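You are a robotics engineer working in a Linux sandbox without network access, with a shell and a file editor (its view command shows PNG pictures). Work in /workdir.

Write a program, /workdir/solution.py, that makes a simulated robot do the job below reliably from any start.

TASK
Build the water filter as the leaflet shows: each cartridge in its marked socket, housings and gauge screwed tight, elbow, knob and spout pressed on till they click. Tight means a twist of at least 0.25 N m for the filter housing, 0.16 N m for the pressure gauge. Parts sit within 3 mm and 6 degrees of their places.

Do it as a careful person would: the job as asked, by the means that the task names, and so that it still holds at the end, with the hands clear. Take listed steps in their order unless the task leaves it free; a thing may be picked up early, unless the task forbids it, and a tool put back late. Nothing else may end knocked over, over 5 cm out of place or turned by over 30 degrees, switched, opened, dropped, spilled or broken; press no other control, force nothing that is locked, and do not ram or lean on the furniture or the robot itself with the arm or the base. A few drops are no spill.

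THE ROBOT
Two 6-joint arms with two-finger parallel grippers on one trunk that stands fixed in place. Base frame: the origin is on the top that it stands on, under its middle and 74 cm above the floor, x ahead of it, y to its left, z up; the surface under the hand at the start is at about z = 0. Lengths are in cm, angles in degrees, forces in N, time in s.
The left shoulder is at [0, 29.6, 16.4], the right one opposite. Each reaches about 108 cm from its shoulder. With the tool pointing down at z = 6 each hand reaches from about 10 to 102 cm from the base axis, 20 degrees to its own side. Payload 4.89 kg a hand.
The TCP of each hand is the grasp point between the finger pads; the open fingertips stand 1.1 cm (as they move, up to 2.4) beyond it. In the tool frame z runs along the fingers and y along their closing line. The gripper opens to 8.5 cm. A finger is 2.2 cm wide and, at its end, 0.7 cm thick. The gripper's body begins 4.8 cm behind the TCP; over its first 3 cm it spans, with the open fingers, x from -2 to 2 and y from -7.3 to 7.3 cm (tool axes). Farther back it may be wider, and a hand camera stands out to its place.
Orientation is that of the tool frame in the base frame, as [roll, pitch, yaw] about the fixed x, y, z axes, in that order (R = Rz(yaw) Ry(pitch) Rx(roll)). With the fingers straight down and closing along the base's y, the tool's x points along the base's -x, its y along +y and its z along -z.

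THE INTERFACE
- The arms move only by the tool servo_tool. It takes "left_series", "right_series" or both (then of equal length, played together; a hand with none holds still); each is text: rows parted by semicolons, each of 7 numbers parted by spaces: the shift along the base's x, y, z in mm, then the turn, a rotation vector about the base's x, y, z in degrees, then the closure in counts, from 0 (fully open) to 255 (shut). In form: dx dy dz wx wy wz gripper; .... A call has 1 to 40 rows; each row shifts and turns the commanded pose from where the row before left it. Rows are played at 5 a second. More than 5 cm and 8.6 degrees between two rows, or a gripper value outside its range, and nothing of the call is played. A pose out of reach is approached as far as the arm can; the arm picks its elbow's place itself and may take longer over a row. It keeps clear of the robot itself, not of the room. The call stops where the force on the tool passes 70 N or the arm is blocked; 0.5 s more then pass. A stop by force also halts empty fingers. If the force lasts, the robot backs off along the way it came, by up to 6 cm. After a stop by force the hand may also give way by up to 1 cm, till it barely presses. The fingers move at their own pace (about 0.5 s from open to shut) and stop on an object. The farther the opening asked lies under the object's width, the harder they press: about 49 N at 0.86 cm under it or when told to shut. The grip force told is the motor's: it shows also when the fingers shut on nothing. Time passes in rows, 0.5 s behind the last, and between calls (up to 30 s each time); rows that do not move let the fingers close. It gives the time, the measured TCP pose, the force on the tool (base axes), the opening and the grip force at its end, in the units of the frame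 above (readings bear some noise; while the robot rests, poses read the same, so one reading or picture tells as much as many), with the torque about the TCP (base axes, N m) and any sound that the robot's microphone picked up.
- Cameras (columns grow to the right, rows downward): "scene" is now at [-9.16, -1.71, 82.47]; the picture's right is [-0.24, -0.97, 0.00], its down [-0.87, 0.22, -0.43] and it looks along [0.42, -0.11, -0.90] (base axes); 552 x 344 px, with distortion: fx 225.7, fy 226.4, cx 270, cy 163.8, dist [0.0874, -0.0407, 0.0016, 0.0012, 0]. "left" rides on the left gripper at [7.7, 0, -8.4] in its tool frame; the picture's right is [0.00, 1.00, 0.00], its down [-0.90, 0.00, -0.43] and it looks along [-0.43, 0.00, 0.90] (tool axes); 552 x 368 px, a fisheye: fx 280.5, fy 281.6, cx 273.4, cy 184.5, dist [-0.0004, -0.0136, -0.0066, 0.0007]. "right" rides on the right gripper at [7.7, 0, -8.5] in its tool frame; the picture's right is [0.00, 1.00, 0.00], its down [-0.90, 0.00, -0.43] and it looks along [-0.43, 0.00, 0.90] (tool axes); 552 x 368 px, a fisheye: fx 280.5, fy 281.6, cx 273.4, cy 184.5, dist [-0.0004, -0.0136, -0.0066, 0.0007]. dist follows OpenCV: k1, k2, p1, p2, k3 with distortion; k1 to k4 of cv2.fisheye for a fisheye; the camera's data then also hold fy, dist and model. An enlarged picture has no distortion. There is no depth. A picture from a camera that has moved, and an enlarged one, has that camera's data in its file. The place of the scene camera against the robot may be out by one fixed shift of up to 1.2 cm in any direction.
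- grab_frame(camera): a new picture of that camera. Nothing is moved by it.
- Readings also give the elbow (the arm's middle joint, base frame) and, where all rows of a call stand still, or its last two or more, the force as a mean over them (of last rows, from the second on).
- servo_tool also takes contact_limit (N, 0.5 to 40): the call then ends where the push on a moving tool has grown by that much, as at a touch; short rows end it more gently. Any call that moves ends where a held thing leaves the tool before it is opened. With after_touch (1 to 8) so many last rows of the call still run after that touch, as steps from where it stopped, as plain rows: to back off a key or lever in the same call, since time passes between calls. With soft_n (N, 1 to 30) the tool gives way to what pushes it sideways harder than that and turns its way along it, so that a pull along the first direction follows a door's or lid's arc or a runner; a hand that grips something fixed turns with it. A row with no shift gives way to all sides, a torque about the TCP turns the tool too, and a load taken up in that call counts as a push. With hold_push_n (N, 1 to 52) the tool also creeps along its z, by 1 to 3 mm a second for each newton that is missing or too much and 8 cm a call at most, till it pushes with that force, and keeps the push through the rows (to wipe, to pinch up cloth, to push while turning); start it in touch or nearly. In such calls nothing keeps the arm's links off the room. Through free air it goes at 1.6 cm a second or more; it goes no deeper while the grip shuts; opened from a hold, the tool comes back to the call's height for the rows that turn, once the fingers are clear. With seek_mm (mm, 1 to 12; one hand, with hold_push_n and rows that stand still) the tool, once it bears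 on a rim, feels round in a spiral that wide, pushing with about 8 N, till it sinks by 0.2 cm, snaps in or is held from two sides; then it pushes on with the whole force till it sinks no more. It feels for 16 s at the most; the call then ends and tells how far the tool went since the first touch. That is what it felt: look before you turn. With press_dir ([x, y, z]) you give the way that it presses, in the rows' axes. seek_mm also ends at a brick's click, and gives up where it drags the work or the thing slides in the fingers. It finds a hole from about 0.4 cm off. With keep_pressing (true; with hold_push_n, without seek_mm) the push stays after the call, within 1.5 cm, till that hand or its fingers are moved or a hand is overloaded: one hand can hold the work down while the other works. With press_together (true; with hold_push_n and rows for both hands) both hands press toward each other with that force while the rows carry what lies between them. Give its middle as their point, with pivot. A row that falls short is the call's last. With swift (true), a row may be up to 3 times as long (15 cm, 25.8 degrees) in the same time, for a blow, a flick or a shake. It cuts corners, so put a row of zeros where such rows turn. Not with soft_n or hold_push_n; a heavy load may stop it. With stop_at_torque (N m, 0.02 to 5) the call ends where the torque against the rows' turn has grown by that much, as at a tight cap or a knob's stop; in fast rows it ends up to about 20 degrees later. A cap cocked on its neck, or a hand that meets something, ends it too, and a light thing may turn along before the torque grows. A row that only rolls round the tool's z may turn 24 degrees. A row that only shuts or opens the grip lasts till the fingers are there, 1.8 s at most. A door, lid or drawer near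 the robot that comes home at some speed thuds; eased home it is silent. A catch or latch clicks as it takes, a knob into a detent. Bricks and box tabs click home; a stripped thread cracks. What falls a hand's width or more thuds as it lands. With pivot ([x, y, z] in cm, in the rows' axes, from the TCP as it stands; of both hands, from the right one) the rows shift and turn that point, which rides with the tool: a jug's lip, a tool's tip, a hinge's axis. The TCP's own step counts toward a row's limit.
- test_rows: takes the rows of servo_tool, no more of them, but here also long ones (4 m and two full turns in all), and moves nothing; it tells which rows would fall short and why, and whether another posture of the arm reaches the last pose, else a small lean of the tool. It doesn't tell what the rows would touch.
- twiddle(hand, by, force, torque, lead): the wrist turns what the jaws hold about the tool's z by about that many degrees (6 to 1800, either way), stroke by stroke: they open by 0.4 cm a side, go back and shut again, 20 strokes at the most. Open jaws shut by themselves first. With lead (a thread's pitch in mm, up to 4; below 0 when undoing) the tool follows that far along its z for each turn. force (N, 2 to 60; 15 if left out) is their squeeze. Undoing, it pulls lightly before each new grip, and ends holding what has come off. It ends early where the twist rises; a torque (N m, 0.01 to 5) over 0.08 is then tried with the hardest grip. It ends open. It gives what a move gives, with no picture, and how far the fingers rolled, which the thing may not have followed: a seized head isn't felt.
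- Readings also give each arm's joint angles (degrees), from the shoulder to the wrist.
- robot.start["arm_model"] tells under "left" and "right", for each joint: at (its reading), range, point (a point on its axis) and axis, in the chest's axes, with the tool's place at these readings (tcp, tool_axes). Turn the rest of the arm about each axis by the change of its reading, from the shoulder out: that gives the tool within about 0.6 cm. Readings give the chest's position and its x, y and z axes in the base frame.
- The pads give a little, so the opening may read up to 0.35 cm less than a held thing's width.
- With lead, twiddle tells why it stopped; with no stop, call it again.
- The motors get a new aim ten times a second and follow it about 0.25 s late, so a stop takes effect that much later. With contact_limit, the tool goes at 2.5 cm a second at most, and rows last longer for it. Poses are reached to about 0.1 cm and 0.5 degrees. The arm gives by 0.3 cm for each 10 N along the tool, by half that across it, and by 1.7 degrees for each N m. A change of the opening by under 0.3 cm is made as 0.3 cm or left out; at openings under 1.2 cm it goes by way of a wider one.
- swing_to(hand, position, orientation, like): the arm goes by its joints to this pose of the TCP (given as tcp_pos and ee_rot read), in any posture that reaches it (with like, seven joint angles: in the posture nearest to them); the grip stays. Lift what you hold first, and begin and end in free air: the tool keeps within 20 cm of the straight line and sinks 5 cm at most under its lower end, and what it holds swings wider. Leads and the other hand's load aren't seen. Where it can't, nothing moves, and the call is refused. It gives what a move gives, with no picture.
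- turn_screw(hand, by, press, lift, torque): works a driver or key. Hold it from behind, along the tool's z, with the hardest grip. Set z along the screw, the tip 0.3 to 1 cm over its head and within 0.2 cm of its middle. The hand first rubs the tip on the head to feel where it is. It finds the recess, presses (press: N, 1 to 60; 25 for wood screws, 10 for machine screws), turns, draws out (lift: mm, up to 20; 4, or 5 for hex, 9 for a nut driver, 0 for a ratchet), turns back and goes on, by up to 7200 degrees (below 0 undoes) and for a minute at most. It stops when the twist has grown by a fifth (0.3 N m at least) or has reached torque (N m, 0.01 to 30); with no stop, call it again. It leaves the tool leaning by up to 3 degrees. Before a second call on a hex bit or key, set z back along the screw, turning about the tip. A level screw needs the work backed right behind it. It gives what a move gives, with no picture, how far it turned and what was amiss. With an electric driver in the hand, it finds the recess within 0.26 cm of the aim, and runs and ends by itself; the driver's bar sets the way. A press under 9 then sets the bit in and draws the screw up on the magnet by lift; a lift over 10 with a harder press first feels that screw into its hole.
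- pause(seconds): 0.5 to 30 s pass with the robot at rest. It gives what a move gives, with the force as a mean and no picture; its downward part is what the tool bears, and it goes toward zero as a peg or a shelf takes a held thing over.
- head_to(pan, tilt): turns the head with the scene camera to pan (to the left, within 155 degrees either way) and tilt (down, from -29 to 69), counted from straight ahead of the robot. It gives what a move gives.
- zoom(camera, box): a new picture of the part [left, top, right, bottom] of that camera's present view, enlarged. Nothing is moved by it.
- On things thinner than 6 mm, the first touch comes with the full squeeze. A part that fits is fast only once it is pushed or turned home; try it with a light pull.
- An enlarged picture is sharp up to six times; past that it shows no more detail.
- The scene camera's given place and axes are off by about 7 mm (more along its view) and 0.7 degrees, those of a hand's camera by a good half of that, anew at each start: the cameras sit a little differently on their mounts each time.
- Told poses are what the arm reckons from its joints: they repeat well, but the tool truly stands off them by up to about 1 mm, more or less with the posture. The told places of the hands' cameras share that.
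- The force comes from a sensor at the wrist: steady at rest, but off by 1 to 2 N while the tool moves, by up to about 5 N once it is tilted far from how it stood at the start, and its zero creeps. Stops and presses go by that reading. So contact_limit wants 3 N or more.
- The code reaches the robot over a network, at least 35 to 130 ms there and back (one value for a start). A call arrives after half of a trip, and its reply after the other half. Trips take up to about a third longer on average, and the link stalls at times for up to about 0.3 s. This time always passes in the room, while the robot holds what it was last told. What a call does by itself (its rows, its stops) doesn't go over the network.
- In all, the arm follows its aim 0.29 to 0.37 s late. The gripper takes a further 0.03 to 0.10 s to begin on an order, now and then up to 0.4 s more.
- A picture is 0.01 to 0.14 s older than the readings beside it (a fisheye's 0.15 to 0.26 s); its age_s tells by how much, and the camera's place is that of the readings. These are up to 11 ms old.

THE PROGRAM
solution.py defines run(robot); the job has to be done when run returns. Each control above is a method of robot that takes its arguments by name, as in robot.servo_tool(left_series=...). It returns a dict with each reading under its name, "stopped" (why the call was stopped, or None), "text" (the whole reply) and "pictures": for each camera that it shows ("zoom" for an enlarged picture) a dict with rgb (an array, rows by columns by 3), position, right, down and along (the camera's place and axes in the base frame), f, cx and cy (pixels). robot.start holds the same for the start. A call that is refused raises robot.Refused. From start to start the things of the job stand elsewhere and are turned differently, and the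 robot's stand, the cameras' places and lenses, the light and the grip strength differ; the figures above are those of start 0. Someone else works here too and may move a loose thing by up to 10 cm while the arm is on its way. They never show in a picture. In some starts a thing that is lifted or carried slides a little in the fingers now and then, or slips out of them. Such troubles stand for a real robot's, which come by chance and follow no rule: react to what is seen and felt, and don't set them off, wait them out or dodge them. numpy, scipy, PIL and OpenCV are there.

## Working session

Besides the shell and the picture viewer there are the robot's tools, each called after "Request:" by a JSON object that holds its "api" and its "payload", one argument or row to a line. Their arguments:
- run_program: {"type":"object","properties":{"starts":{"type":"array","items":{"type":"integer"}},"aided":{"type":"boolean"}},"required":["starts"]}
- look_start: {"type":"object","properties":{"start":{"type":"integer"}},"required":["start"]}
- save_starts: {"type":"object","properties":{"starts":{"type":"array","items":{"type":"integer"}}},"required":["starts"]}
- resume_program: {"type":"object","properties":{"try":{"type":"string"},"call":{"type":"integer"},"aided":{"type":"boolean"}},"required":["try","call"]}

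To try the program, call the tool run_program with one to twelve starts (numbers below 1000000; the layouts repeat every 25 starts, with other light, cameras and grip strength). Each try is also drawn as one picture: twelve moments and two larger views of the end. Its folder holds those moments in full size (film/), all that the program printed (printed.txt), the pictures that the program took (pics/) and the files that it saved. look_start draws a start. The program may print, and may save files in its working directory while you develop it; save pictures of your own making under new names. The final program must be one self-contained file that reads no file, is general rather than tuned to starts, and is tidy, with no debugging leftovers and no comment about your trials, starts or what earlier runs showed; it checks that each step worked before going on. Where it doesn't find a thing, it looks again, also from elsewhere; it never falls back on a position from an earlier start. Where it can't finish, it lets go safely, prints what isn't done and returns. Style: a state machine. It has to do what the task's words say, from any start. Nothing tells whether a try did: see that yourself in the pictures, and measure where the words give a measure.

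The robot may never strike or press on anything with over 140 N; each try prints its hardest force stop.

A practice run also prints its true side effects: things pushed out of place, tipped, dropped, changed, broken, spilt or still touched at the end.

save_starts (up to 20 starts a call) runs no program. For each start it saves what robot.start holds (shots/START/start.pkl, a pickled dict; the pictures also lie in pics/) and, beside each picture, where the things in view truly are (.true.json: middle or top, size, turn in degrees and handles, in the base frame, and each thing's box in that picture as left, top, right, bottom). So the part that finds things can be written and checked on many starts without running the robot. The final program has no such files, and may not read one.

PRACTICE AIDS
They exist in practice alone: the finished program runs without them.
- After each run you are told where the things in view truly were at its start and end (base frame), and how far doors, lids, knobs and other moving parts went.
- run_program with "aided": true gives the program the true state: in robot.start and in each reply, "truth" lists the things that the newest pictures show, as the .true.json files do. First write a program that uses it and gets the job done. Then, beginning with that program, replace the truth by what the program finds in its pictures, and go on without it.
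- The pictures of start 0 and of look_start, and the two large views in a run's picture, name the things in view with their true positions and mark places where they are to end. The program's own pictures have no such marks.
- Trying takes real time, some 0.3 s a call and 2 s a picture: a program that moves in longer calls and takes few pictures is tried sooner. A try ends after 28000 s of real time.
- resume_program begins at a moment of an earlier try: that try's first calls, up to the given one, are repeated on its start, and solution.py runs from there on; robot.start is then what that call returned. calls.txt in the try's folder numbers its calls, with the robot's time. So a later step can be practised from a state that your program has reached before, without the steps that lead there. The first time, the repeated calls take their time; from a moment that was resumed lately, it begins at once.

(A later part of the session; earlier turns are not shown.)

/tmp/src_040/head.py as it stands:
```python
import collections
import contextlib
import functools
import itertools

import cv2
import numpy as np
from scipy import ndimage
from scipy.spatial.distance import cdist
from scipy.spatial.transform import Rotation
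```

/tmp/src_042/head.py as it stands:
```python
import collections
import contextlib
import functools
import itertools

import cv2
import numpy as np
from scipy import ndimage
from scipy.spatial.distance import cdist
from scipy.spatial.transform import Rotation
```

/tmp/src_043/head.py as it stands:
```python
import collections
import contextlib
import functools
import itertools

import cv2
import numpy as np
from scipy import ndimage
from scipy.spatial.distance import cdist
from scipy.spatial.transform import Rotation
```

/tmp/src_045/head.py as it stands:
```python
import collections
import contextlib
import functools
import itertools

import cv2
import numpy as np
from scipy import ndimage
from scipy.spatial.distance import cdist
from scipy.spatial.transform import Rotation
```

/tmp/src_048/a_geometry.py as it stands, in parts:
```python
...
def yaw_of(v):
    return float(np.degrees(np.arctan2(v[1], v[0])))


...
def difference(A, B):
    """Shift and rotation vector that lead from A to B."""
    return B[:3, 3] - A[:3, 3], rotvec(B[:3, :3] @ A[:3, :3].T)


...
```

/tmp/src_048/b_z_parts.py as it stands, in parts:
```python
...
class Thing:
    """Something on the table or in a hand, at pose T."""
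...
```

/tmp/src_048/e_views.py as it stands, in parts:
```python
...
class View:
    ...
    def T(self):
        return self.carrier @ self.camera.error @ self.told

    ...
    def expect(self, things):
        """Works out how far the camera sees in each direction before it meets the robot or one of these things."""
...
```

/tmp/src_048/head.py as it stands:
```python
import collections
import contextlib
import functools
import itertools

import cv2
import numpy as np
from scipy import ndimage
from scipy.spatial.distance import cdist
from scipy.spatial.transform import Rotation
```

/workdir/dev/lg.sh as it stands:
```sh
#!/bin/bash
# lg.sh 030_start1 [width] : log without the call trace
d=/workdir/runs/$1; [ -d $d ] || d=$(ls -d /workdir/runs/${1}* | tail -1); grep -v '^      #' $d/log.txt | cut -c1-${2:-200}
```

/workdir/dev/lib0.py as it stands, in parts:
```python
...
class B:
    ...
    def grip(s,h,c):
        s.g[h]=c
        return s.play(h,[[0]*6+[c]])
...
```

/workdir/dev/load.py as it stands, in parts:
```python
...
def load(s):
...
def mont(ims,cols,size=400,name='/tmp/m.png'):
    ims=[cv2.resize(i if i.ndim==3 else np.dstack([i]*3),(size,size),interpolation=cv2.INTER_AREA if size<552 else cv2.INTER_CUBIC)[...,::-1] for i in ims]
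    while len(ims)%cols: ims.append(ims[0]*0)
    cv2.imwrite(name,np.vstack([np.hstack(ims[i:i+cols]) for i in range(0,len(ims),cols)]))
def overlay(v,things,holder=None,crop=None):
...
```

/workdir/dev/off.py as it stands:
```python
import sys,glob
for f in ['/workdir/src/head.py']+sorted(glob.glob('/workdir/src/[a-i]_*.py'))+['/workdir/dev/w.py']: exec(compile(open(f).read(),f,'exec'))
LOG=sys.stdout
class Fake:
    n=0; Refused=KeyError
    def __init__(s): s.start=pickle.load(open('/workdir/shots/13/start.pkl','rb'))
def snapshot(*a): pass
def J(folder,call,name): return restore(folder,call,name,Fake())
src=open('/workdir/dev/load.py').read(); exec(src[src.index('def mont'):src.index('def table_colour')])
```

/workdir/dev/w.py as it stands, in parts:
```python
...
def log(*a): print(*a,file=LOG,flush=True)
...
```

Request:
{"api": "run_program", "payload": {
  "starts": [201,203,204,205,206,207,209,210,211,213],
  "aided": false
}}

```text
start 201: the program ran to its end; ended at 2291 s after 1117 calls; force stops 0; side effects: none; picture: runs/048_start201/film.png
truly, at the start (base frame, cm): filter base middle [35.6, 16.1, 2.7], turned -10.0 degrees; rubber gasket middle [21.3, 55.4, 1.8], turned -93.0 degrees; sediment cartridge middle [38.2, 30.9, 5.0], turned 165.0 degrees; rubber gasket middle [20.8, 46.9, 1.8], turned -93.0 degrees; carbon cartridge middle [40.6, 45.9, 5.0], turned 14.0 degrees; rubber gasket middle [20.4, 38.5, 1.8], turned -93.0 degrees; mineral cartridge middle [15.1, 24.2, 5.0], turned 125.0 degrees; mesh strainer middle [36.5, -7.2, 1.3], turned 128.0 degrees; filter housing middle [52.5, -17.4, 2.9], turned 53.0 degrees; filter housing middle [8.8, -16.3, 2.9], turned 84.0 degrees; filter housing middle [20.0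, -29.5, 2.8], turned -98.0 degrees; inlet elbow middle [50.1, 0.4, 0.9], turned -151.0 degrees; pressure gauge middle [11.6, 8.4, 1.5], turned -2.0 degrees; tap knob middle [35.3, -18.1, 1.4], turned -129.0 degrees; swan-neck spout middle [40.6, -37.1, 0.7], turned 31.0 degrees; water filter leaflet middle [66.2, 19.3, 13.3], turned -98.0 degrees
truly, at the end (base frame, cm): filter base middle [35.5, 16.1, 2.7], turned -10.0 degrees; rubber gasket middle [44.3, 17.5, 3.2], turned -173.0 degrees; sediment cartridge middle [27.7, 20.2, 8.0], turned -8.0 degrees; rubber gasket middle [36.1, 18.9, 3.2], turned -133.0 degrees; carbon cartridge middle [36.0, 18.9, 8.0], turned -131.0 degrees; mineral cartridge middle [44.3, 17.5, 8.0], turned 3.0 degrees; mesh strainer middle [24.2, 13.6, 4.3], turned -141.0 degrees; filter housing middle [27.7, 20.3, 8.8], turned 75.0 degrees; filter housing middle [36.0, 18.8, 8.8], turned 75.0 degrees; filter housing middle [44.3, 17.4, 8.8], turned -90.0 degrees; inlet elbow middle [23.4, 13.7, 5.9], turned -11.0 degrees; pressure gauge middle [30.7, 12.4, 5.1], turned -48.0 degrees; tap knob middle [38.9, 11.0, 5.2], turned -3.0 degrees; swan-neck spout middle [47.4, 9.5, 8.8], turned -11.0 degrees; straw pad middle [36.5, -97.9, 7.5], turned 0.0 degrees; straw pad middle [36.5, -102.5, 7.5], turned 0.0 degrees
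  in locate #778
setback: the elbow isn't where it was
  in pick #806
setback: the elbow isn't where it was
  in locate #821
setback: the elbow isn't where it was
end #1117 t2291 cpu339 left 0 mem 350

start 203: the program ran to its end; ended at 2084 s after 1004 calls; force stops 0; side effects: none; picture: runs/048_start203/film.png
truly, at the start (base frame, cm): filter base middle [22.7, -1.9, 2.7], turned 168.0 degrees; rubber gasket middle [22.0, 38.0, 1.8], turned -97.0 degrees; sediment cartridge middle [34.2, 39.2, 5.0], turned 122.0 degrees; rubber gasket middle [20.9, 29.6, 1.8], turned -97.0 degrees; carbon cartridge middle [24.2, 12.1, 5.0], turned 86.0 degrees; rubber gasket middle [19.8, 21.2, 1.8], turned -97.0 degrees; mineral cartridge middle [39.9, 17.3, 5.0], turned 32.0 degrees; mesh strainer middle [25.5, -15.4, 1.3], turned -84.0 degrees; filter housing middle [44.3, -6.6, 2.9], turned -87.0 degrees; filter housing middle [45.6, -27.3, 2.9], turned -10.0 degrees; filter housing middle [31.0, -36.3, 2.9], turned -80.0 degrees; inlet elbow middle [19.4, -30.6, 1.9], turned 140.0 degrees; pressure gauge middle [11.7, -16.7, 1.5], turned -97.0 degrees; tap knob middle [30.3, -21.4, 1.4], turned 63.0 degrees; swan-neck spout middle [39.7, -19.4, 0.7], turned -130.0 degrees; water filter leaflet middle [63.1, -5.5, 13.3], turned -80.0 degrees
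truly, at the end (base frame, cm): filter base middle [22.6, -1.9, 2.7], turned 167.0 degrees; rubber gasket middle [13.8, -2.7, 3.2], turned 133.0 degrees; sediment cartridge middle [30.1, -6.4, 8.0], turned -42.0 degrees; rubber gasket middle [22.1, -4.5, 3.2], turned 53.0 degrees; carbon cartridge middle [22.1, -4.7, 8.0], turned 59.0 degrees; rubber gasket middle [30.2, -6.4, 3.2], turned -135.0 degrees; mineral cartridge middle [13.8, -2.8, 8.0], turned -25.0 degrees; mesh strainer middle [34.1, 0.1, 4.3], turned -48.0 degrees; filter housing middle [30.2, -6.4, 8.8], turned 149.0 degrees; filter housing middle [22.0, -4.6, 8.8], turned 0.0 degrees; filter housing middle [13.8, -2.8, 8.8], turned 72.0 degrees; inlet elbow middle [34.9, -0.1, 5.9], turned 168.0 degrees; pressure gauge middle [27.7, 1.5, 5.1], turned -36.0 degrees; tap knob middle [19.5, 3.3, 5.2], turned 165.0 degrees; swan-neck spout middle [11.0, 5.2, 8.8], turned 167.0 degrees; straw pad middle [31.5, -112.9, 7.5], turned 0.0 degrees
end #1004 t2083 cpu287 left 0 mem 322

start 204: the program ran to its end; ended at 2347 s after 1155 calls; force stops 0; side effects: none; picture: runs/048_start204/film.png
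truly, at the start (base frame, cm): filter base middle [35.8, -6.8, 2.7], turned -90.0 degrees; rubber gasket middle [19.1, 28.0, 1.8], turned -93.0 degrees; sediment cartridge middle [51.8, 7.9, 5.0], turned -26.0 degrees; rubber gasket middle [18.6, 19.5, 1.8], turned -93.0 degrees; carbon cartridge middle [33.5, 11.9, 5.0], turned 47.0 degrees; rubber gasket middle [18.2, 11.0, 1.8], turned -93.0 degrees; mineral cartridge middle [23.1, -1.1, 5.0], turned 93.0 degrees; mesh strainer middle [17.2, -26.1, 1.3], turned -111.0 degrees; filter housing middle [50.8, -7.3, 2.9], turned 84.0 degrees; filter housing middle [37.4, -31.4, 2.9], turned -179.0 degrees; filter housing middle [45.3, -40.5, 2.9], turned -177.0 degrees; inlet elbow middle [26.9, -44.9, 1.9], turned -97.0 degrees; pressure gauge middle [19.8, -16.3, 1.5], turned 132.0 degrees; tap knob middle [30.8, -24.1, 1.4], turned 5.0 degrees; swan-neck spout middle [8.8, -21.9, 0.7], turned -65.0 degrees; water filter leaflet middle [67.8, -5.6, 13.3], turned -88.0 degrees
truly, at the end (base frame, cm): filter base middle [35.7, -6.9, 2.7], turned -89.0 degrees; rubber gasket middle [38.6, -15.3, 3.2], turned 31.0 degrees; sediment cartridge middle [38.4, 1.5, 8.0], turned -163.0 degrees; rubber gasket middle [38.5, -7.0, 3.2], turned -58.0 degrees; carbon cartridge middle [38.5, -6.8, 8.0], turned -161.0 degrees; rubber gasket middle [38.3, 1.6, 3.2], turned -148.0 degrees; mineral cartridge middle [38.6, -15.3, 8.0], turned 91.0 degrees; mesh strainer middle [31.1, 3.8, 4.3], turned -36.0 degrees; filter housing middle [38.3, 1.5, 8.8], turned 14.0 degrees; filter housing middle [38.5, -6.9, 8.8], turned -3.0 degrees; filter housing middle [38.6, -15.3, 8.8], turned 41.0 degrees; inlet elbow middle [31.1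, 4.6, 5.9], turned -91.0 degrees; pressure gauge middle [31.2, -2.8, 5.1], turned -135.0 degrees; tap knob middle [31.3, -11.2, 5.2], turned 139.0 degrees; swan-neck spout middle [31.5, -19.9, 8.8], turned -90.0 degrees
  in pick #375
setback: the housing isn't where it was
  in press #1078
setback: the spout doesn't go home
  in press #1095
setback: the spout doesn't go home
  in press #1108
setback: the spout doesn't go home
end #1155 t2347 cpu300 left 0 mem 339

start 205: the program ran to its end; ended at 2068 s after 1025 calls; force stops 0; side effects: none; picture: runs/048_start205/film.png
truly, at the start (base frame, cm): filter base middle [43.5, 11.7, 2.7], turned 83.0 degrees; rubber gasket middle [26.2, 41.8, 1.8], turned -82.0 degrees; sediment cartridge middle [19.4, 13.9, 5.0], turned -21.0 degrees; rubber gasket middle [27.4, 33.4, 1.8], turned -82.0 degrees; carbon cartridge middle [34.3, 55.5, 5.0], turned 104.0 degrees; rubber gasket middle [28.7, 25.0, 1.8], turned -82.0 degrees; mineral cartridge middle [23.4, 7.0, 5.0], turned -30.0 degrees; mesh strainer middle [51.7, -13.7, 1.3], turned 38.0 degrees; filter housing middle [16.2, -10.3, 2.9], turned -90.0 degrees; filter housing middle [12.5, -25.2, 2.9], turned 43.0 degrees; filter housing middle [31.8, -51.1, 2.9], turned -16.0 degrees; inlet elbow middle [47.0, -34.3, 0.9], turned -55.0 degrees; pressure gauge middle [30.5, -2.4, 1.5], turned -178.0 degrees; tap knob middle [40.9, -23.7, 1.4], turned -5.0 degrees; swan-neck spout middle [35.2, -33.8, 0.7], turned 129.0 degrees; water filter leaflet middle [67.7, 1.1, 13.3], turned -101.0 degrees
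truly, at the end (base frame, cm): filter base middle [43.4, 11.7, 2.7], turned 83.0 degrees; rubber gasket middle [41.6, 20.4, 3.2], turned -114.0 degrees; sediment cartridge middle [39.7, 3.7, 8.0], turned 88.0 degrees; rubber gasket middle [40.6, 12.0, 3.2], turned -123.0 degrees; carbon cartridge middle [40.7, 12.0, 8.0], turned -174.0 degrees; rubber gasket middle [39.6, 3.7, 3.2], turned -109.0 degrees; mineral cartridge middle [41.7, 20.5, 8.0], turned 46.0 degrees; mesh strainer middle [46.4, 0.5, 4.3], turned -112.0 degrees; filter housing middle [39.6, 3.7, 8.8], turned 154.0 degrees; filter housing middle [40.6, 12.0, 8.8], turned -148.0 degrees; filter housing middle [41.6, 20.4, 8.8], turned 167.0 degrees; inlet elbow middle [46.4, -0.3, 5.9], turned 85.0 degrees; pressure gauge middle [47.3, 7.0, 5.1], turned -60.0 degrees; tap knob middle [48.3, 15.4, 5.2], turned -160.0 degrees; swan-neck spout middle [49.3, 23.9, 8.8], turned 82.0 degrees; straw pad middle [36.5, -107.9, 7.5], turned 0.0 degrees
  in pick #562
setback: the housing isn't where it was
end #1025 t2068 cpu294 left 0 mem 340

start 206: the program ran to its end; ended at 2150 s after 1065 calls; force stops 0; side effects: none; picture: runs/048_start206/film.png
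truly, at the start (base frame, cm): filter base middle [34.8, 3.1, 2.7], turned -134.0 degrees; rubber gasket middle [25.3, 41.6, 1.8], turned -95.0 degrees; sediment cartridge middle [36.4, 47.6, 5.0], turned 115.0 degrees; rubber gasket middle [24.6, 33.1, 1.8], turned -95.0 degrees; carbon cartridge middle [38.2, 36.3, 5.0], turned 140.0 degrees; rubber gasket middle [23.8, 24.6, 1.8], turned -95.0 degrees; mineral cartridge middle [57.3, 44.7, 5.0], turned 115.0 degrees; mesh strainer middle [14.7, -17.1, 1.3], turned -85.0 degrees; filter housing middle [46.4, -21.3, 2.9], turned -91.0 degrees; filter housing middle [36.2, -47.2, 2.9], turned -161.0 degrees; filter housing middle [44.5, -31.9, 2.9], turned 178.0 degrees; inlet elbow middle [17.5, -32.8, 0.9], turned 140.0 degrees; pressure gauge middle [15.6, -1.8, 1.5], turned -128.0 degrees; tap knob middle [19.8, -44.3, 1.4], turned 120.0 degrees; swan-neck spout middle [31.0, -25.9, 1.2], turned -51.0 degrees; water filter leaflet middle [62.9, 6.7, 13.3], turned -87.0 degrees
truly, at the end (base frame, cm): filter base middle [34.8, 3.0, 2.7], turned -134.0 degrees; rubber gasket middle [30.9, -4.9, 3.2], turned 119.0 degrees; sediment cartridge middle [42.7, 7.1, 8.0], turned 23.0 degrees; rubber gasket middle [36.8, 1.2, 3.2], turned 46.0 degrees; carbon cartridge middle [36.8, 1.1, 8.0], turned -178.0 degrees; rubber gasket middle [42.6, 7.1, 3.2], turned -98.0 degrees; mineral cartridge middle [31.0, -4.9, 8.0], turned 78.0 degrees; mesh strainer middle [39.1, 13.8, 4.3], turned 82.0 degrees; filter housing middle [42.6, 7.1, 8.8], turned 57.0 degrees; filter housing middle [30.9, -4.9, 8.8], turned 147.0 degrees; filter housing middle [36.8, 1.1, 8.8], turned -4.0 degrees; inlet elbow middle [39.7, 14.4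, 5.9], turned -136.0 degrees; pressure gauge middle [34.5, 9.1, 5.1], turned -19.0 degrees; tap knob middle [28.7, 3.1, 5.2], turned -129.0 degrees; swan-neck spout middle [22.6, -3.0, 8.8], turned -139.0 degrees; straw pad middle [36.5, -107.9, 7.5], turned 0.0 degrees
end #1065 t2150 cpu271 left 0 mem 328

start 207: the program ran to its end; ended at 2247 s after 1079 calls; force stops 1, the hardest at 70 N; side effects: none; picture: runs/048_start207/film.png
truly, at the start (base frame, cm): filter base middle [34.1, 7.8, 2.7], turned 98.0 degrees; rubber gasket middle [11.0, 24.4, 1.8], turned -66.0 degrees; sediment cartridge middle [29.0, 38.8, 5.0], turned 82.0 degrees; rubber gasket middle [14.5, 16.7, 1.8], turned -66.0 degrees; carbon cartridge middle [28.8, 26.8, 5.0], turned 152.0 degrees; rubber gasket middle [17.9, 8.9, 1.8], turned -66.0 degrees; mineral cartridge middle [42.0, 29.3, 5.0], turned -171.0 degrees; mesh strainer middle [35.7, -14.6, 1.3], turned -25.0 degrees; filter housing middle [18.2, -6.4, 2.9], turned -91.0 degrees; filter housing middle [56.5, -27.9, 2.9], turned -35.0 degrees; filter housing middle [42.9, -20.2, 2.9], turned -92.0 degrees; inlet elbow middle [11.1, -3.9, 0.9], turned -67.0 degrees; pressure gauge middle [4.5, -20.2, 1.5], turned 105.0 degrees; tap knob middle [31.4, -56.4, 1.4], turned -128.0 degrees; swan-neck spout middle [25.4, -21.8, 1.5], turned 74.0 degrees; water filter leaflet middle [56.9, 8.6, 13.3], turned -90.0 degrees
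truly, at the end (base frame, cm): filter base middle [34.0, 8.0, 2.7], turned 98.0 degrees; rubber gasket middle [30.1, 16.0, 3.2], turned -45.0 degrees; sediment cartridge middle [32.4, -0.8, 8.0], turned -56.0 degrees; rubber gasket middle [31.2, 7.7, 3.2], turned -75.0 degrees; carbon cartridge middle [31.2, 7.7, 8.0], turned 10.0 degrees; rubber gasket middle [32.3, -0.8, 3.2], turned -48.0 degrees; mineral cartridge middle [30.1, 16.0, 8.0], turned 41.0 degrees; mesh strainer middle [39.7, -2.2, 4.3], turned 145.0 degrees; filter housing middle [32.3, -0.7, 8.8], turned 153.0 degrees; filter housing middle [30.1, 15.9, 8.8], turned 47.0 degrees; filter housing middle [31.2, 7.6, 8.8], turned -178.0 degrees; inlet elbow middle [39.9, -3.0, 5.9], turned 97.0 degrees; pressure gauge middle [38.9, 4.4, 5.1], turned -50.0 degrees; tap knob middle [37.8, 12.7, 5.2], turned -155.0 degrees; swan-neck spout middle [36.6, 21.3, 8.8], turned 98.0 degrees; straw pad middle [31.5, -112.9, 7.5], turned 0.0 degrees
  in pick #726
setback: the elbow isn't where it was
  in pick #993
setback: the left hand has no proper hold on the spout
  in pick #1011
setback: the right hand has no proper hold on the spout
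end #1079 t2247 cpu314 left 0 mem 360

start 209: the program ran to its end; ended at 2200 s after 1046 calls; force stops 0; side effects: none; picture: runs/048_start209/film.png
truly, at the start (base frame, cm): filter base middle [28.0, -6.0, 2.7], turned -160.0 degrees; rubber gasket middle [17.9, 32.2, 1.8], turned -71.0 degrees; sediment cartridge middle [33.3, 44.3, 5.0], turned -23.0 degrees; rubber gasket middle [20.6, 24.1, 1.8], turned -71.0 degrees; carbon cartridge middle [34.8, 22.4, 5.0], turned -93.0 degrees; rubber gasket middle [23.4, 16.1, 1.8], turned -71.0 degrees; mineral cartridge middle [33.8, 12.3, 5.0], turned -156.0 degrees; filter housing middle [39.4, -26.9, 2.9], turned 89.0 degrees; filter housing middle [56.1, -33.2, 2.9], turned 171.0 degrees; filter housing middle [55.8, -47.6, 2.9], turned -92.0 degrees; inlet elbow middle [40.8, -42.7, 0.9], turned -55.0 degrees; pressure gauge middle [32.0, -22.9, 1.5], turned 11.0 degrees; tap knob middle [48.6, -46.4, 1.4], turned -62.0 degrees; swan-neck spout middle [38.2, -37.6, 0.7], turned 91.0 degrees; water filter leaflet middle [64.7, 4.5, 13.3], turned -71.0 degrees; gasket rest middle [20.6, 24.1, 0.8], turned -71.0 degrees
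truly, at the end (base frame, cm): filter base middle [27.9, -5.9, 2.7], turned -160.0 degrees; rubber gasket middle [21.0, -11.3, 3.2], turned -19.0 degrees; sediment cartridge middle [36.7, -5.6, 8.0], turned 167.0 degrees; rubber gasket middle [28.9, -8.4, 3.2], turned -90.0 degrees; carbon cartridge middle [28.9, -8.5, 8.0], turned 107.0 degrees; rubber gasket middle [36.8, -5.6, 3.2], turned -54.0 degrees; mineral cartridge middle [21.0, -11.4, 8.0], turned -175.0 degrees; filter housing middle [36.8, -5.6, 8.8], turned 49.0 degrees; filter housing middle [28.9, -8.5, 8.8], turned -27.0 degrees; filter housing middle [21.0, -11.3, 8.8], turned -35.0 degrees; inlet elbow middle [37.3, 2.2, 5.9], turned -160.0 degrees; pressure gauge middle [30.4, -0.3, 5.1], turned 78.0 degrees; tap knob middle [22.5, -3.1, 5.2], turned -50.0 degrees; swan-neck spout middle [14.3, -6.1, 8.8], turned -160.0 degrees; leaf sieve middle [32.5, 105.5, 2.0], turned -90.0 degrees
  in carry #195
setback: the gasket slipped out of the right hand
  in pass_over #980
setback: the spout slipped out of the right hand
end #1046 t2200 cpu298 left 0 mem 334

start 210: the program ran to its end; ended at 2182 s after 1072 calls; force stops 0; side effects: none; picture: runs/048_start210/film.png
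truly, at the start (base frame, cm): filter base middle [31.0, -6.7, 2.7], turned -89.0 degrees; rubber gasket middle [34.9, 31.2, 1.8], turned -123.0 degrees; sediment cartridge middle [17.4, -3.6, 5.0], turned 103.0 degrees; rubber gasket middle [30.2, 24.1, 1.8], turned -123.0 degrees; carbon cartridge middle [51.6, 24.2, 5.0], turned -174.0 degrees; rubber gasket middle [25.6, 16.9, 1.8], turned -123.0 degrees; mineral cartridge middle [44.8, 5.9, 5.0], turned -105.0 degrees; mesh strainer middle [45.3, -10.8, 1.3], turned -85.0 degrees; filter housing middle [44.2, -40.4, 2.9], turned 3.0 degrees; filter housing middle [38.8, -29.0, 2.9], turned -76.0 degrees; filter housing middle [17.8, -20.6, 2.9], turned 152.0 degrees; inlet elbow middle [19.8, -44.3, 0.9], turned -97.0 degrees; pressure gauge middle [23.5, -59.3, 1.5], turned 64.0 degrees; tap knob middle [32.1, -49.3, 1.4], turned 27.0 degrees; swan-neck spout middle [7.2, -14.9, 0.7], turned -145.0 degrees; water filter leaflet middle [64.4, -14.5, 13.3], turned -89.0 degrees
truly, at the end (base frame, cm): filter base middle [30.8, -6.7, 2.7], turned -89.0 degrees; rubber gasket middle [33.9, -15.2, 3.2], turned 93.0 degrees; sediment cartridge middle [33.4, 1.7, 8.0], turned -88.0 degrees; rubber gasket middle [33.6, -6.7, 3.2], turned -136.0 degrees; carbon cartridge middle [33.7, -6.8, 8.0], turned 165.0 degrees; rubber gasket middle [33.6, 1.6, 3.2], turned -117.0 degrees; mineral cartridge middle [33.8, -15.0, 8.0], turned -63.0 degrees; mesh strainer middle [26.3, 4.0, 4.3], turned 155.0 degrees; filter housing middle [33.8, -15.1, 8.8], turned 45.0 degrees; filter housing middle [33.6, -6.7, 8.8], turned -1.0 degrees; filter housing middle [33.5, 1.7, 8.8], turned -97.0 degrees; inlet elbow middle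 [26.2, 4.8, 5.9], turned -89.0 degrees; pressure gauge middle [26.4, -2.6, 5.1], turned -81.0 degrees; tap knob middle [26.5, -11.0, 5.2], turned 132.0 degrees; swan-neck spout middle [26.6, -19.6, 8.8], turned -90.0 degrees
  in pick #964
setback: the knob isn't where it was
end #1072 t2182 cpu284 left 0 mem 320

start 211: the program ran to its end; ended at 2073 s after 1074 calls; force stops 0; side effects: none; picture: runs/048_start211/film.png
truly, at the start (base frame, cm): filter base middle [30.7, -6.5, 2.7], turned -91.0 degrees; rubber gasket middle [19.8, 32.9, 1.8], turned -84.0 degrees; sediment cartridge middle [11.8, 20.6, 5.0], turned 85.0 degrees; rubber gasket middle [20.7, 24.5, 1.8], turned -84.0 degrees; carbon cartridge middle [33.0, 45.7, 5.0], turned 131.0 degrees; rubber gasket middle [21.6, 16.0, 1.8], turned -84.0 degrees; mineral cartridge middle [52.7, 28.8, 5.0], turned 99.0 degrees; mesh strainer middle [37.4, -24.3, 1.3], turned 84.0 degrees; filter housing middle [12.5, -4.3, 2.9], turned -131.0 degrees; filter housing middle [19.3, -60.3, 2.9], turned 109.0 degrees; filter housing middle [3.1, -26.1, 2.9], turned 82.0 degrees; inlet elbow middle [30.9, -34.3, 0.9], turned -41.0 degrees; pressure gauge middle [28.2, -28.6, 1.5], turned 28.0 degrees; tap knob middle [34.8, -55.2, 1.4], turned 90.0 degrees; swan-neck spout middle [41.0, -36.1, 0.7], turned 140.0 degrees; water filter leaflet middle [62.1, -13.5, 13.3], turned -84.0 degrees
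truly, at the end (base frame, cm): filter base middle [30.6, -6.6, 2.7], turned -90.0 degrees; rubber gasket middle [33.3, -15.0, 3.2], turned 80.0 degrees; sediment cartridge middle [33.4, 1.7, 8.0], turned 63.0 degrees; rubber gasket middle [33.4, -6.5, 3.2], turned 59.0 degrees; carbon cartridge middle [33.4, -6.7, 8.0], turned 169.0 degrees; rubber gasket middle [33.3, 1.8, 3.2], turned -96.0 degrees; mineral cartridge middle [33.4, -15.1, 8.0], turned 17.0 degrees; mesh strainer middle [26.2, 4.2, 4.3], turned 150.0 degrees; filter housing middle [33.4, 1.8, 8.8], turned 161.0 degrees; filter housing middle [33.3, -15.0, 8.8], turned 39.0 degrees; filter housing middle [33.4, -6.6, 8.8], turned 176.0 degrees; inlet elbow middle [26.2, 5.0, 5.9], turned -91.0 degrees; pressure gauge middle [26.2, -2.4, 5.1], turned 124.0 degrees; tap knob middle [26.2, -10.8, 5.2], turned -176.0 degrees; swan-neck spout middle [26.1, -19.4, 8.8], turned -90.0 degrees
end #1074 t2073 cpu293 left 0 mem 334

start 213: the program ran to its end; ended at 2104 s after 1049 calls; force stops 0; side effects: none; picture: runs/048_start213/film.png
truly, at the start (base frame, cm): filter base middle [35.9, -4.1, 2.7], turned -90.0 degrees; rubber gasket middle [33.8, 33.5, 1.8], turned -99.0 degrees; sediment cartridge middle [47.0, 8.6, 5.0], turned -65.0 degrees; rubber gasket middle [32.4, 25.1, 1.8], turned -99.0 degrees; carbon cartridge middle [23.0, 21.0, 5.0], turned 150.0 degrees; rubber gasket middle [31.0, 16.7, 1.8], turned -99.0 degrees; mineral cartridge middle [47.2, -13.4, 5.0], turned -80.0 degrees; mesh strainer middle [19.7, -12.3, 1.3], turned -30.0 degrees; filter housing middle [40.9, -28.1, 2.9], turned -20.0 degrees; filter housing middle [40.2, -43.1, 2.9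], turned -137.0 degrees; inlet elbow middle [31.3, -34.4, 0.9], turned -80.0 degrees; pressure gauge middle [22.1, -4.8, 1.5], turned -22.0 degrees; tap knob middle [43.5, -55.2, 1.4], turned 19.0 degrees; swan-neck spout middle [24.4, -24.4, 1.5], turned -33.0 degrees; water filter leaflet middle [67.2, -14.6, 13.3], turned -98.0 degrees; gasket rest middle [32.4, 25.1, 0.8], turned -99.0 degrees
truly, at the end (base frame, cm): filter base middle [35.8, -4.2, 2.7], turned -90.0 degrees; rubber gasket middle [38.6, -12.6, 3.2], turned -11.0 degrees; sediment cartridge middle [38.6, 4.3, 8.0], turned 157.0 degrees; rubber gasket middle [38.6, -4.1, 3.2], turned 62.0 degrees; carbon cartridge middle [38.5, -4.2, 8.0], turned 61.0 degrees; rubber gasket middle [38.6, 4.2, 3.2], turned -107.0 degrees; mineral cartridge middle [38.6, -12.5, 8.0], turned -152.0 degrees; mesh strainer middle [31.3, 6.6, 4.3], turned -117.0 degrees; filter housing middle [38.5, 4.3, 8.8], turned 160.0 degrees; filter housing middle [38.6, -4.1, 8.8], turned 41.0 degrees; filter housing middle [38.6, -12.5, 8.8], turned -3.0 degrees; inlet elbow middle [31.3, 7.4, 5.9], turned -90.0 degrees; pressure gauge middle [31.3, 0.0, 5.1], turned 55.0 degrees; tap knob middle [31.4, -8.4, 5.2], turned 2.0 degrees; swan-neck spout middle [31.6, -17.0, 8.8], turned -86.0 degrees
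end #1049 t2104 cpu283 left 0 mem 323
```

```bash
cd /workdir; for s in 206 213 204; do echo "== $s"; dev/lg.sh 048_start$s 200 | sed -n '/NEXT_STEP.*spout/,$p' | grep -v -E 'LOCATE|follow|NEXT_STEP|FINISH' | cut -c1-175 | head -44; done; echo; grep -n -B6 -A5 -E 'stopped.*(70|force on the tool pass|blocked)' runs/048_start207/log.txt | cut -c1-260 | head -30
```

```text
== 206
PICK #991 t2015 cpu262 spout
    pick #991 left side lean 0 on True
PASS_OVER #1002 t2045 cpu264 spout
    meeting #1002 lean 0 at [ 41.93 -20.52  14.52]
    weigh_up #1007 0.70 views 2 in-hand change [-0.05 -0.08  0.03] [-3.6 -1.4 -0.2] foot [ 41.89 -20.58  14.51] 
    weigh_up #1010 0.68 views 2 in-hand change [ 0.09  0.01 -0.15] [0.8 0.5 0.3] foot [ 41.91 -20.43  14.55] 
CARRY #1017 t2072 cpu265 spout
AIM #1020 t2092 cpu266 spout
    anchor #1022 0.82 moved [ 0.17  0.4  -0.  ] [-0.  -0.   0.7] nudges ['[ 0.02 -0.   -0.01]', '[-0.   -0.01  0.01]'] 
    weigh_up #1024 0.66 views 2 in-hand change [-0.2   0.16 -0.06] [-0.7 -1.2 -0.2] foot [23.77 -1.56 12.17] 
    anchor #1028 0.78 moved [-0.1  -0.18  0.  ] [-0.  0. -0.] nudges ['[ 0.01 -0.03 -0.01]', '[-0.16 -0.13  0.03]'] 
    weigh_up #1030 0.55 views 2 in-hand change [0.02 0.09 0.08] [-0.8  0.2  0. ] foot [23.99 -1.45  6.23] 
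    anchor #1034 0.75 moved [0.03 0.01 0.  ] [-0.  -0.  -0.1] nudges ['[ 0.03 -0.01 -0.02]', '[-0.14 -0.11  0.03]'] 
    weigh_up #1036 0.63 views 2 in-hand change [ 0.17 -0.04  0.2 ] [0.2 1.9 0.3] foot [23.87 -1.94  6.04] 
    anchor #1041 0.77 moved [ 0.04  0.04 -0.  ] [-0.  -0.  -0.2] nudges ['[ 0.05  0.04 -0.02]', '[-0.1  -0.07  0.02]'] 
    weigh_up #1043 0.62 views 2 in-hand change [-0.04  0.03 -0.06] [-0.   0.   0.8] foot [24.07 -1.71  6.3 ] 
INSERT #1045 t2110 cpu271 spout
    push #1047 9 N foot 4.31 (entered 5.20 home 3.90) click False
    push #1048 22 N foot 4.17 (entered 5.20 home 3.90) click True
INSPECT #1053 t2125 cpu271 spout
    lift_off #1060 high -0.24
TICK_OFF #1060 t2136 cpu271 spout
== 213
PICK #992 t2000 cpu277 spout
    pick #992 right side lean 0 on True
PASS_OVER #1002 t2021 cpu279 spout
    meeting #1002 lean 0 at [ 19.13 -10.57  14.52]
    weigh_up #1007 0.80 views 2 in-hand change [ 0.05  0.06 -0.16] [ 2.3  1.2 -0.1] foot [ 19.15 -10.65  14.72] 
    weigh_up #1010 0.76 views 2 in-hand change [ 0.01 -0.08  0.04] [0.4 0.4 0.3] foot [ 19.07 -10.65  14.7 ] 
CARRY #1017 t2049 cpu280 spout
AIM #1020 t2061 cpu280 spout
    anchor #1022 0.83 moved [-0.02  0.11  0.  ] [-0.  -0.  -0.6] nudges ['[-0.02  0.11 -0.03]', '[-0.02 -0.11 -0.02]'] 
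    weigh_up #1024 0.67 views 2 in-hand change [ 0.1   0.04 -0.04] [-0.2  0.8 -0.4] foot [ 31.73 -15.    12.34] 
    anchor #1028 0.78 moved [0.   0.01 0.  ] [-0.  -0.   0.1] nudges ['[-0.01  0.1  -0.05]', '[-0.01 -0.12 -0.02]'] 
    weigh_up #1030 0.69 views 2 in-hand change [-0.08  0.07  0.02] [-0.2 -0.7  0. ] foot [ 31.61 -15.01   6.2 ] 
INSERT #1031 t2069 cpu283 spout
    push #1033 9 N foot 4.10 (entered 5.20 home 3.90) click False
    push #1034 22 N foot 3.78 (entered 5.20 home 3.90) click True
INSPECT #1039 t2082 cpu283 spout
    lift_off #1044 high -0.20
TICK_OFF #1044 t2090 cpu283 spout
== 204
PICK #1017 t2086 cpu284 spout
    pick #1017 left side lean 0 on True
PASS_OVER #1028 t2118 cpu286 spout
    meeting #1028 lean 0 at [37.93 27.48 14.52]
    weigh_up #1034 0.78 views 2 in-hand change [-0.06  0.1   0.19] [-1.1 -0.9  0.4] foot [37.95 27.3  14.4 ] 
    weigh_up #1037 0.80 views 2 in-hand change [ 0.01  0.02 -0.01] [-0.5  0.   0.1] foot [37.97 27.32 14.4 ] 
CARRY #1044 t2155 cpu288 spout
AIM #1046 t2170 cpu289 spout
    anchor #1048 0.74 moved [ 0.02 -0.01  0.  ] [ 0.   0.  -0.5] nudges ['[ 0.06  0.09 -0.02]', '[-0.09 -0.02  0.01]'] 
    weigh_up #1050 0.71 views 2 in-hand change [ 0.83 -0.02 -0.33] [ 1.  -3.6  0.6] foot [ 31.46 -16.9   12.55] 
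    anchor #1054 0.67 moved [-0.12  0.12  0.  ] [-0.  -0.   0.5] nudges ['[ 0.01  0.19 -0.05]', '[-0.15  0.04  0.01]'] 
    weigh_up #1056 0.68 views 2 in-hand change [0.01 0.01 0.15] [-0.4 -0.5  0.4] foot [ 31.48 -17.63   6.08] 
INSERT #1057 t2179 cpu291 spout
    push #1059 9 N foot 5.33 (entered 5.20 home 3.90) click False
    push #1060 9 N foot 5.33 (entered 5.20 home 3.90) click False
    push #1061 9 N foot 4.43 (entered 5.20 home 3.90) click False
    push #1062 22 N foot 4.44 (entered 5.20 home 3.90) click False
    push #1063 35 N foot 4.41 (entered 5.20 home 3.90) click False
    push #1064 50 N foot 4.31 (entered 5.20 home 3.90) click False
PRESS #1069 t2200 cpu291 spout
    push #1075 20 N foot 4.33 (entered 5.20 home 3.90) click False
    lift_off #1078 high -0.16
  !! Setback("the spout doesn't go home") [('press', 2433)]
RECOVER #1078 t2214 cpu292 spout
    find base ['0.32 [ 35.7 -15.1   2.7]', '0.29 [35.6 -6.2  2.7]', '0.26 [35.4 -2.7  2.7]'] 0s
INSPECT #1083 t2219 cpu293 spout
    lift_off #1087 high -0.14
PRESS #1087 t2228 cpu293 spout
    push #1092 20 N foot 3.90 (entered 5.20 home 3.90) click False
    lift_off #1095 high -0.22
  !! Setback("the spout doesn't go home") [('press', 2433)]
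RECOVER #1095 t2241 cpu293 spout
    find base ['0.29 [35.6 -6.   2.7]', '0.28 [ 36.  -15.    2.7]', '0.28 [35.5 -2.8  2.7]'] 0s
INSPECT #1097 t2243 cpu294 spout
    lift_off #1101 high -0.15
PRESS #1101 t2252 cpu294 spout
    push #1105 20 N foot 3.90 (entered 5.20 home 3.90) click False
    lift_off #1108 high -0.19
  !! Setback("the spout doesn't go home") [('press', 2433)]
RECOVER #1108 t2263 cpu294 spout
    find base ['0.27 [ 35.7 -14.8   2.7]', '0.27 [35.5 -2.   2.7]', '0.26 [35.8 -6.7  2.7]'] 0s
TAKE_OUT #1110 t2265 cpu295 spout
PICK #1112 t2268 cpu296 spout
    pick #1112 left top lean 0 on True

1135-      #988 l n13 contac=5.0 [21.82, -22.03, 9.04] [-176.8, -4.2, 162.2] F [0.3, -0.7, 1.0] T [0.13, 0.02, 0.03] g 3.4 0.0 
1136-    follow #989 spout 0.60 views 1 at [ 25.25 -21.53   1.79] moved [-0.03 -0.31 -0.  ] [0.1 0.  2.4] 
1137-    follow #989 spout 0.63 views 2 at [ 25.29 -21.46   1.79] moved [ 0.01  0.26 -0.  ] [-0.1 -0.1 -2. ] 
1138-      #990 l n3 [21.66, -22.12, 7.59] [-176.8, -4.2, 162.7] F [0.1, -0.7, 1.1] T [0.11, 0.0, 0.02] g 3.4 0.0 
1139-      #991 l n7 contac=4 [21.39, -22.22, 5.05] [-176.8, -4.2, 162.7] F [-0.6, -0.6, 0.9] T [0.1, -0.11, 0.03] g 3.4 0.0 
1140-      #992 l n10 contac=3.5 [21.31, -22.35, 4.05] [-176.7, -4.2, 162.7] F [-0.4, -0.3, 0.5] T [0.07, -0.07, 0.04] g 3.4 0.1 
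1141:      #993 l n1 [21.33, -22.32, 4.18] [-176.7, -4.0, 162.7] F [-0.2, -0.5, 0.8] T [0.11, -0.03, 0.03] g 1.2 0.1 ['stops so far: 1, the hardest at 70 N', 'stopped in row 1 (left hand): the force on the tool passed its limit at 70 N (the readings are from a
1142-  !! Setback('the left hand has no proper hold on the spout') [('pick', 2124), ('grasp', 2189)]
1143-RECOVER #993 t2062 cpu302 spout
1144-      #994 l n1 [21.35, -22.41, 4.17] [-176.7, -4.0, 162.7] F [-0.3, -0.6, 0.9] T [0.1, -0.07, 0.03] g 2.2 0.1 ['stops so far: 1, the hardest at 70 N']
1145-      #995 l n8 [22.25, -22.09, 15.1] [-176.7, -4.0, 162.7] F [-0.2, -0.7, 0.4] T [0.1, -0.04, 0.02] g 2.2 0.0 ['stops so far: 1, the hardest at 70 N']
1146-      #996 l n1 [22.25, -22.08, 15.1] [-176.7, -4.0, 162.7] F [-0.2, -0.9, 0.1] T [0.14, -0.05, 0.02] g 2.2 0.0 ['stops so far: 1, the hardest at 70 N']
```

```bash
cd /workdir; export OMP_NUM_THREADS=1; cat > /tmp/t3.py <<'E'
exec(open('/workdir/dev/off.py').read())
import os
ims=[]
for fo in ['048_start206','048_start213','048_start204','048_start211']:
    L=open('runs/'+fo+'/log.txt').read().split('\n')
    ins=[l for l in L if l.startswith('INSERT') and l.endswith('spout')]
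    call=int(ins[0].split()[1][1:])
    job=J(fo,call,'insert'); rig=job.rig; part=job.part; h=job.hand
    print(fo,call,job.grip.way,(25*job.grip.cost)**.5,difference(np.eye(4),rig.load[h][1]@job.grip.T),'est yaw',yaw_of(part.T[:3,0]),'base',yaw_of(job.eyes.base.T[:3,0]))
    for v in (job.recent[-2:] if job.watcher else job.recent[-1:]*2):
        v.expect([t for t in rig.things if t is not part])
        v.rgb=(255*(v.rgb/255.)**.8).astype(np.uint8)
        ims.append(overlay(v,[Thing('spout',rig.load[h][1])],h,1.0))
mont(ims[::2]+ims[1::2],4,480)
E
python3 /tmp/t3.py
```

```text
048_start206 1045 top 0.0 (array([-0.15,  0.04,  0.16]), array([-1.38,  0.98,  0.87])) est yaw -134.4886909649684 base -134.54003626418015
048_start213 1031 top 0.0 (array([ 0.09,  0.06, -0.04]), array([-0.36,  0.07, -0.43])) est yaw -89.37255044198385 base -89.81870669135844
048_start204 1057 top 0.0 (array([ 1.46,  0.07, -0.12]), array([ 0.6 , -4.03,  0.99])) est yaw -89.2063206240559 base -89.28149413267245
048_start211 1056 top 0.0 (array([ 0.04, -0.1 ,  0.03]), array([-0.7 ,  0.29, -0.58])) est yaw -89.42219602578704 base -89.52025804501345
```

View /tmp/m.png

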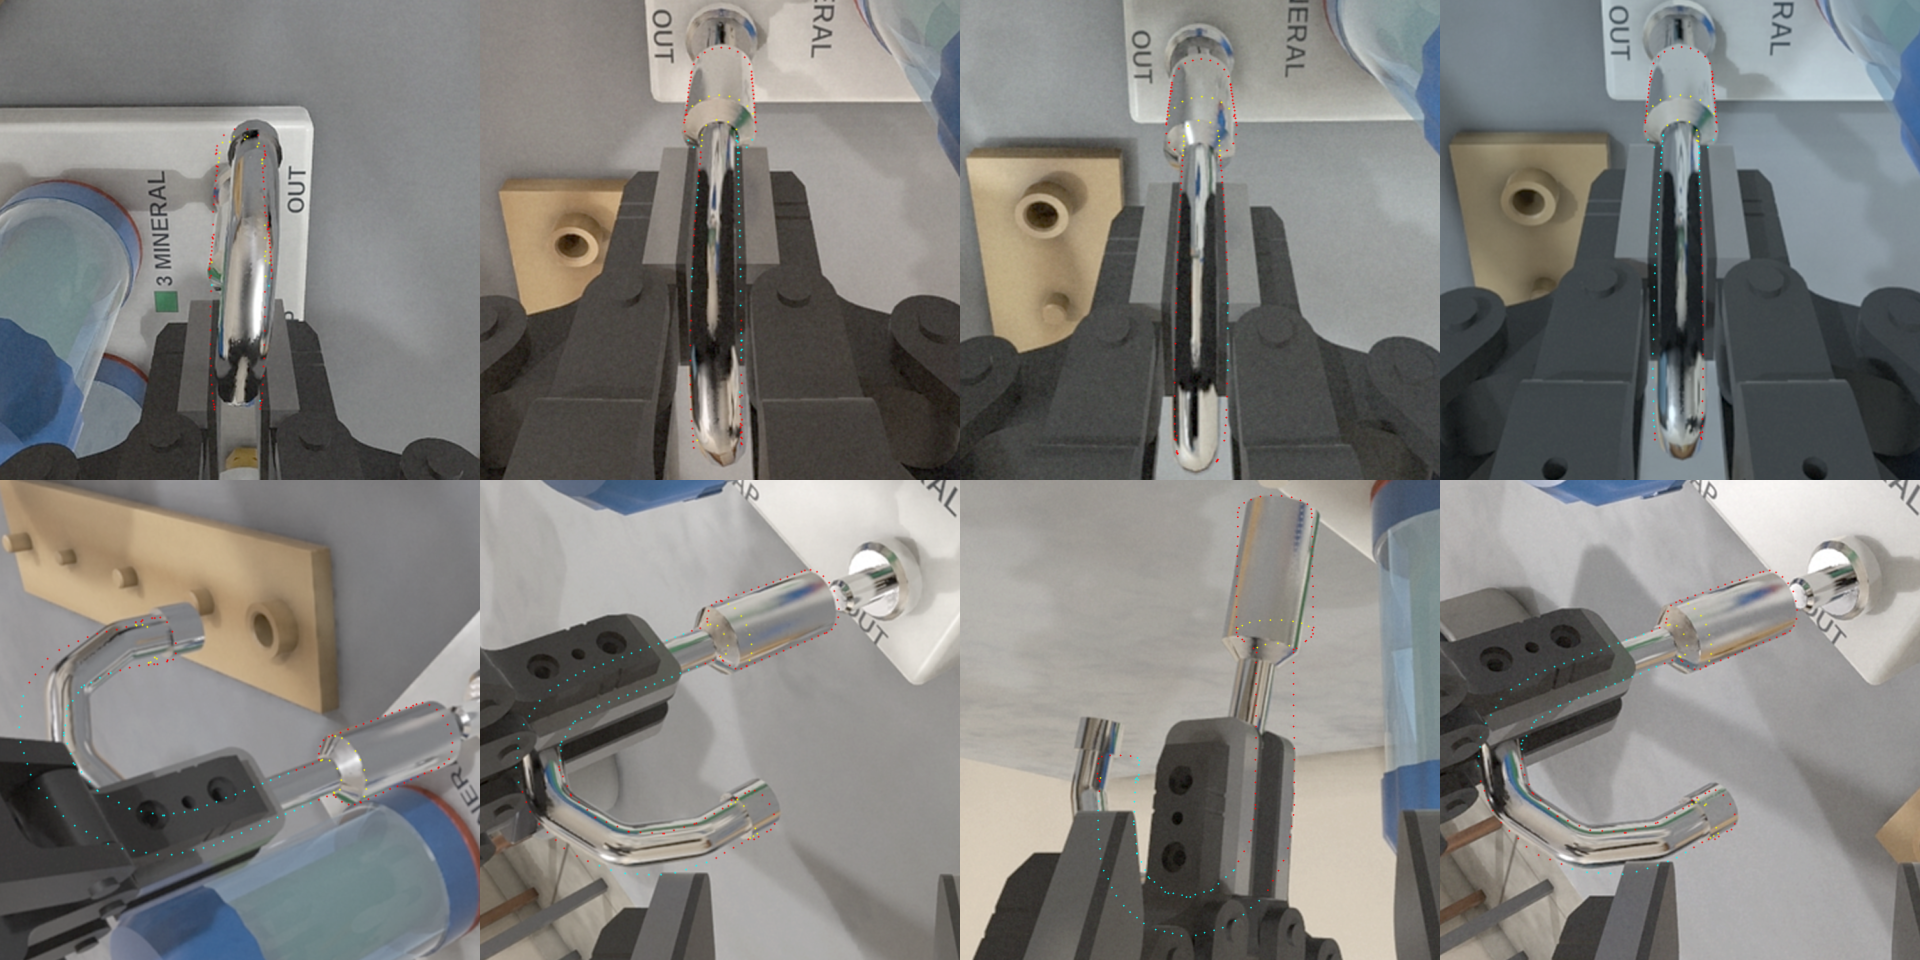

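```bash
cd /workdir; export OMP_NUM_THREADS=1; for f in runs/04[2358]_start*; do grep -v -E '^ +#' $f/log.txt | sed -n '/^INSERT.*spout/,/^TICK_OFF.*spout/p' | grep -E 'push.*True' | head -1 | awk '{printf "%s ",$3}'; done; echo; for f in runs/048_start*; do echo -n "${f:14}: "; grep -E 'seating.*elbow' $f/log.txt | sed -E 's/.*elbow ([0-9.]+) .*\] \[(.*)\].*/\1 [\2]/' | tr '\n' ' '; grep -c 'TICK_OFF.*strainer' $f/log.txt; done; dev/lg.sh 048_start207 170 | sed -n '/NEXT_STEP.*spout/,/CARRY/p' | grep -E 'pick|follow|!!|find'; cat > /tmp/t5.py <<'E'
exec(open('/workdir/dev/off.py').read())
ims=[]
for call in (993,1011):
    job=J('048_start207',call,'failed')
    for v in job.recent[-2:]:
        v.expect([]); ims.append(overlay(v,[job.part]+[t for t in job.rig.things if t.kind=='board']))
mont(ims,4,400)
E
python3 /tmp/t5.py
```

```text
22 22 22 35 35 22 22 22 35 22 22 35 22 22 35 9 35 22 22 22 22 22 22 35 22 22 22 35 22 22 35 22 35 35 9 22 22 
201: 0.35 [  2.7  -2.2 146.9] 0.28 [ 5.7  0.7 99.5] 0.22 [ -2.9  -7.9 128.1] 0.22 [  -4.7   -0.1 -156. ] 0.36 [ 0.9  4.5 86.1] 0.37 [ 3.5 -9.  89.9] 0.69 [ 0.1 -0.3 -1.3] 1
203: 0.66 [-3.1 -0.7  1.7] 1
204: 0.71 [-0.9 -0.5 -1.8] 1
205: 0.56 [ 0.3 -0.4 -5.3] 0.75 [1.1 1.4 2.3] 1
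206: 0.68 [-0.2  0.6 -1.7] 1
207: 0.75 [ 0.1  0.4 -1.2] 1
209: 0.66 [-0.2  0.2 -0. ] 1
210: 0.76 [-0.6  0.2  0.2] 1
211: 0.72 [-1.  -0.5 -0.9] 1
213: 0.74 [-0.8 -0.5 -0.4] 1
    follow #984 spout 0.56 views 1 at [ 25.31 -21.45   1.79] moved [0.18 0.41 0.95] [-1.6  2.9 -2.3] 
    pick #984 left side lean 0 on True
    follow #989 spout 0.60 views 1 at [ 25.25 -21.53   1.79] moved [-0.03 -0.31 -0.  ] [0.1 0.  2.4] 
    follow #989 spout 0.63 views 2 at [ 25.29 -21.46   1.79] moved [ 0.01  0.26 -0.  ] [-0.1 -0.1 -2. ] 
  !! Setback('the left hand has no proper hold on the spout') [('pick', 2124), ('grasp', 2189)]
    find spout ['0.52 [ 25.2 -21.8   2.6]', '0.32 [ 21.5 -27.3   1.4]', '0.31 [ 24.9 -15.6   2. ]'] 0s
    find spout ['0.40 [30.2 -2.   2.6]', '0.39 [30.  -3.2  5.2]', '0.36 [32.1 -4.4  3.5]'] 0s
    follow #1001 spout 0.65 views 1 at [ 25.61 -21.81   1.79] moved [ 0.42  0.19 -0.44] [ 5.3  4.7 -2.5] 
    follow #1003 spout 0.60 views 1 at [ 25.69 -21.8    1.79] moved [ 0.07 -0.03 -0.01] [ 0.  -0.   0.5] 
    pick #1003 right side lean 0 on True
    follow #1007 spout 0.61 views 1 at [ 25.42 -21.84   1.67] moved [-0.26 -0.16 -0.1 ] [-7.  -0.3  1.9] 
    follow #1007 spout 0.62 views 2 at [ 25.59 -21.87   1.79] moved [ 0.17 -0.02  0.08] [ 6.9  0.2 -0.8] 
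  !! Setback('the right hand has no proper hold on the spout') [('pick', 2124), ('grasp', 2189)]
    find spout ['0.51 [ 25.8 -21.8   2.3]', '0.32 [ 14.4 -21.6   1.3]', '0.29 [ 12.2 -16.1   0.6]'] 0s
    find spout ['0.35 [33.8 -4.3  3.5]', '0.34 [32.4 -5.3  5.3]', '0.32 [32.4 -4.8  3.6]'] 0s
    follow #1018 spout 0.61 views 1 at [ 25.45 -21.73   1.79] moved [-0.47 -0.17 -1.39] [-0.7 -9.6  3. ] 
    follow #1020 spout 0.55 views 1 at [ 25.39 -21.76   1.79] moved [-0.05 -0.02 -0.  ] [ 0.   0.  -0.2] 
    find spout ['0.58 [ 25.7 -21.8   1.3]', '0.33 [ 24.1 -22.8   3. ]', '0.25 [ 26.5 -23.2   1.4]'] 0s
    follow #1020 spout 0.57 views 1 at [ 25.38 -21.76   1.78] moved [-0.32 -0.03  0.94] [2.4 4.5 0.6] 
    pick #1020 left side lean 0 on True
    follow #1025 spout 0.62 views 1 at [ 25.85 -21.54   0.91] moved [ 0.48  0.18 -0.77] [3.7 1.4 0.1] 
    follow #1025 spout 0.61 views 2 at [ 25.78 -21.75   1.12] moved [-0.11 -0.13 -0.35] [-1.5 -6.1 -0.8] 
```

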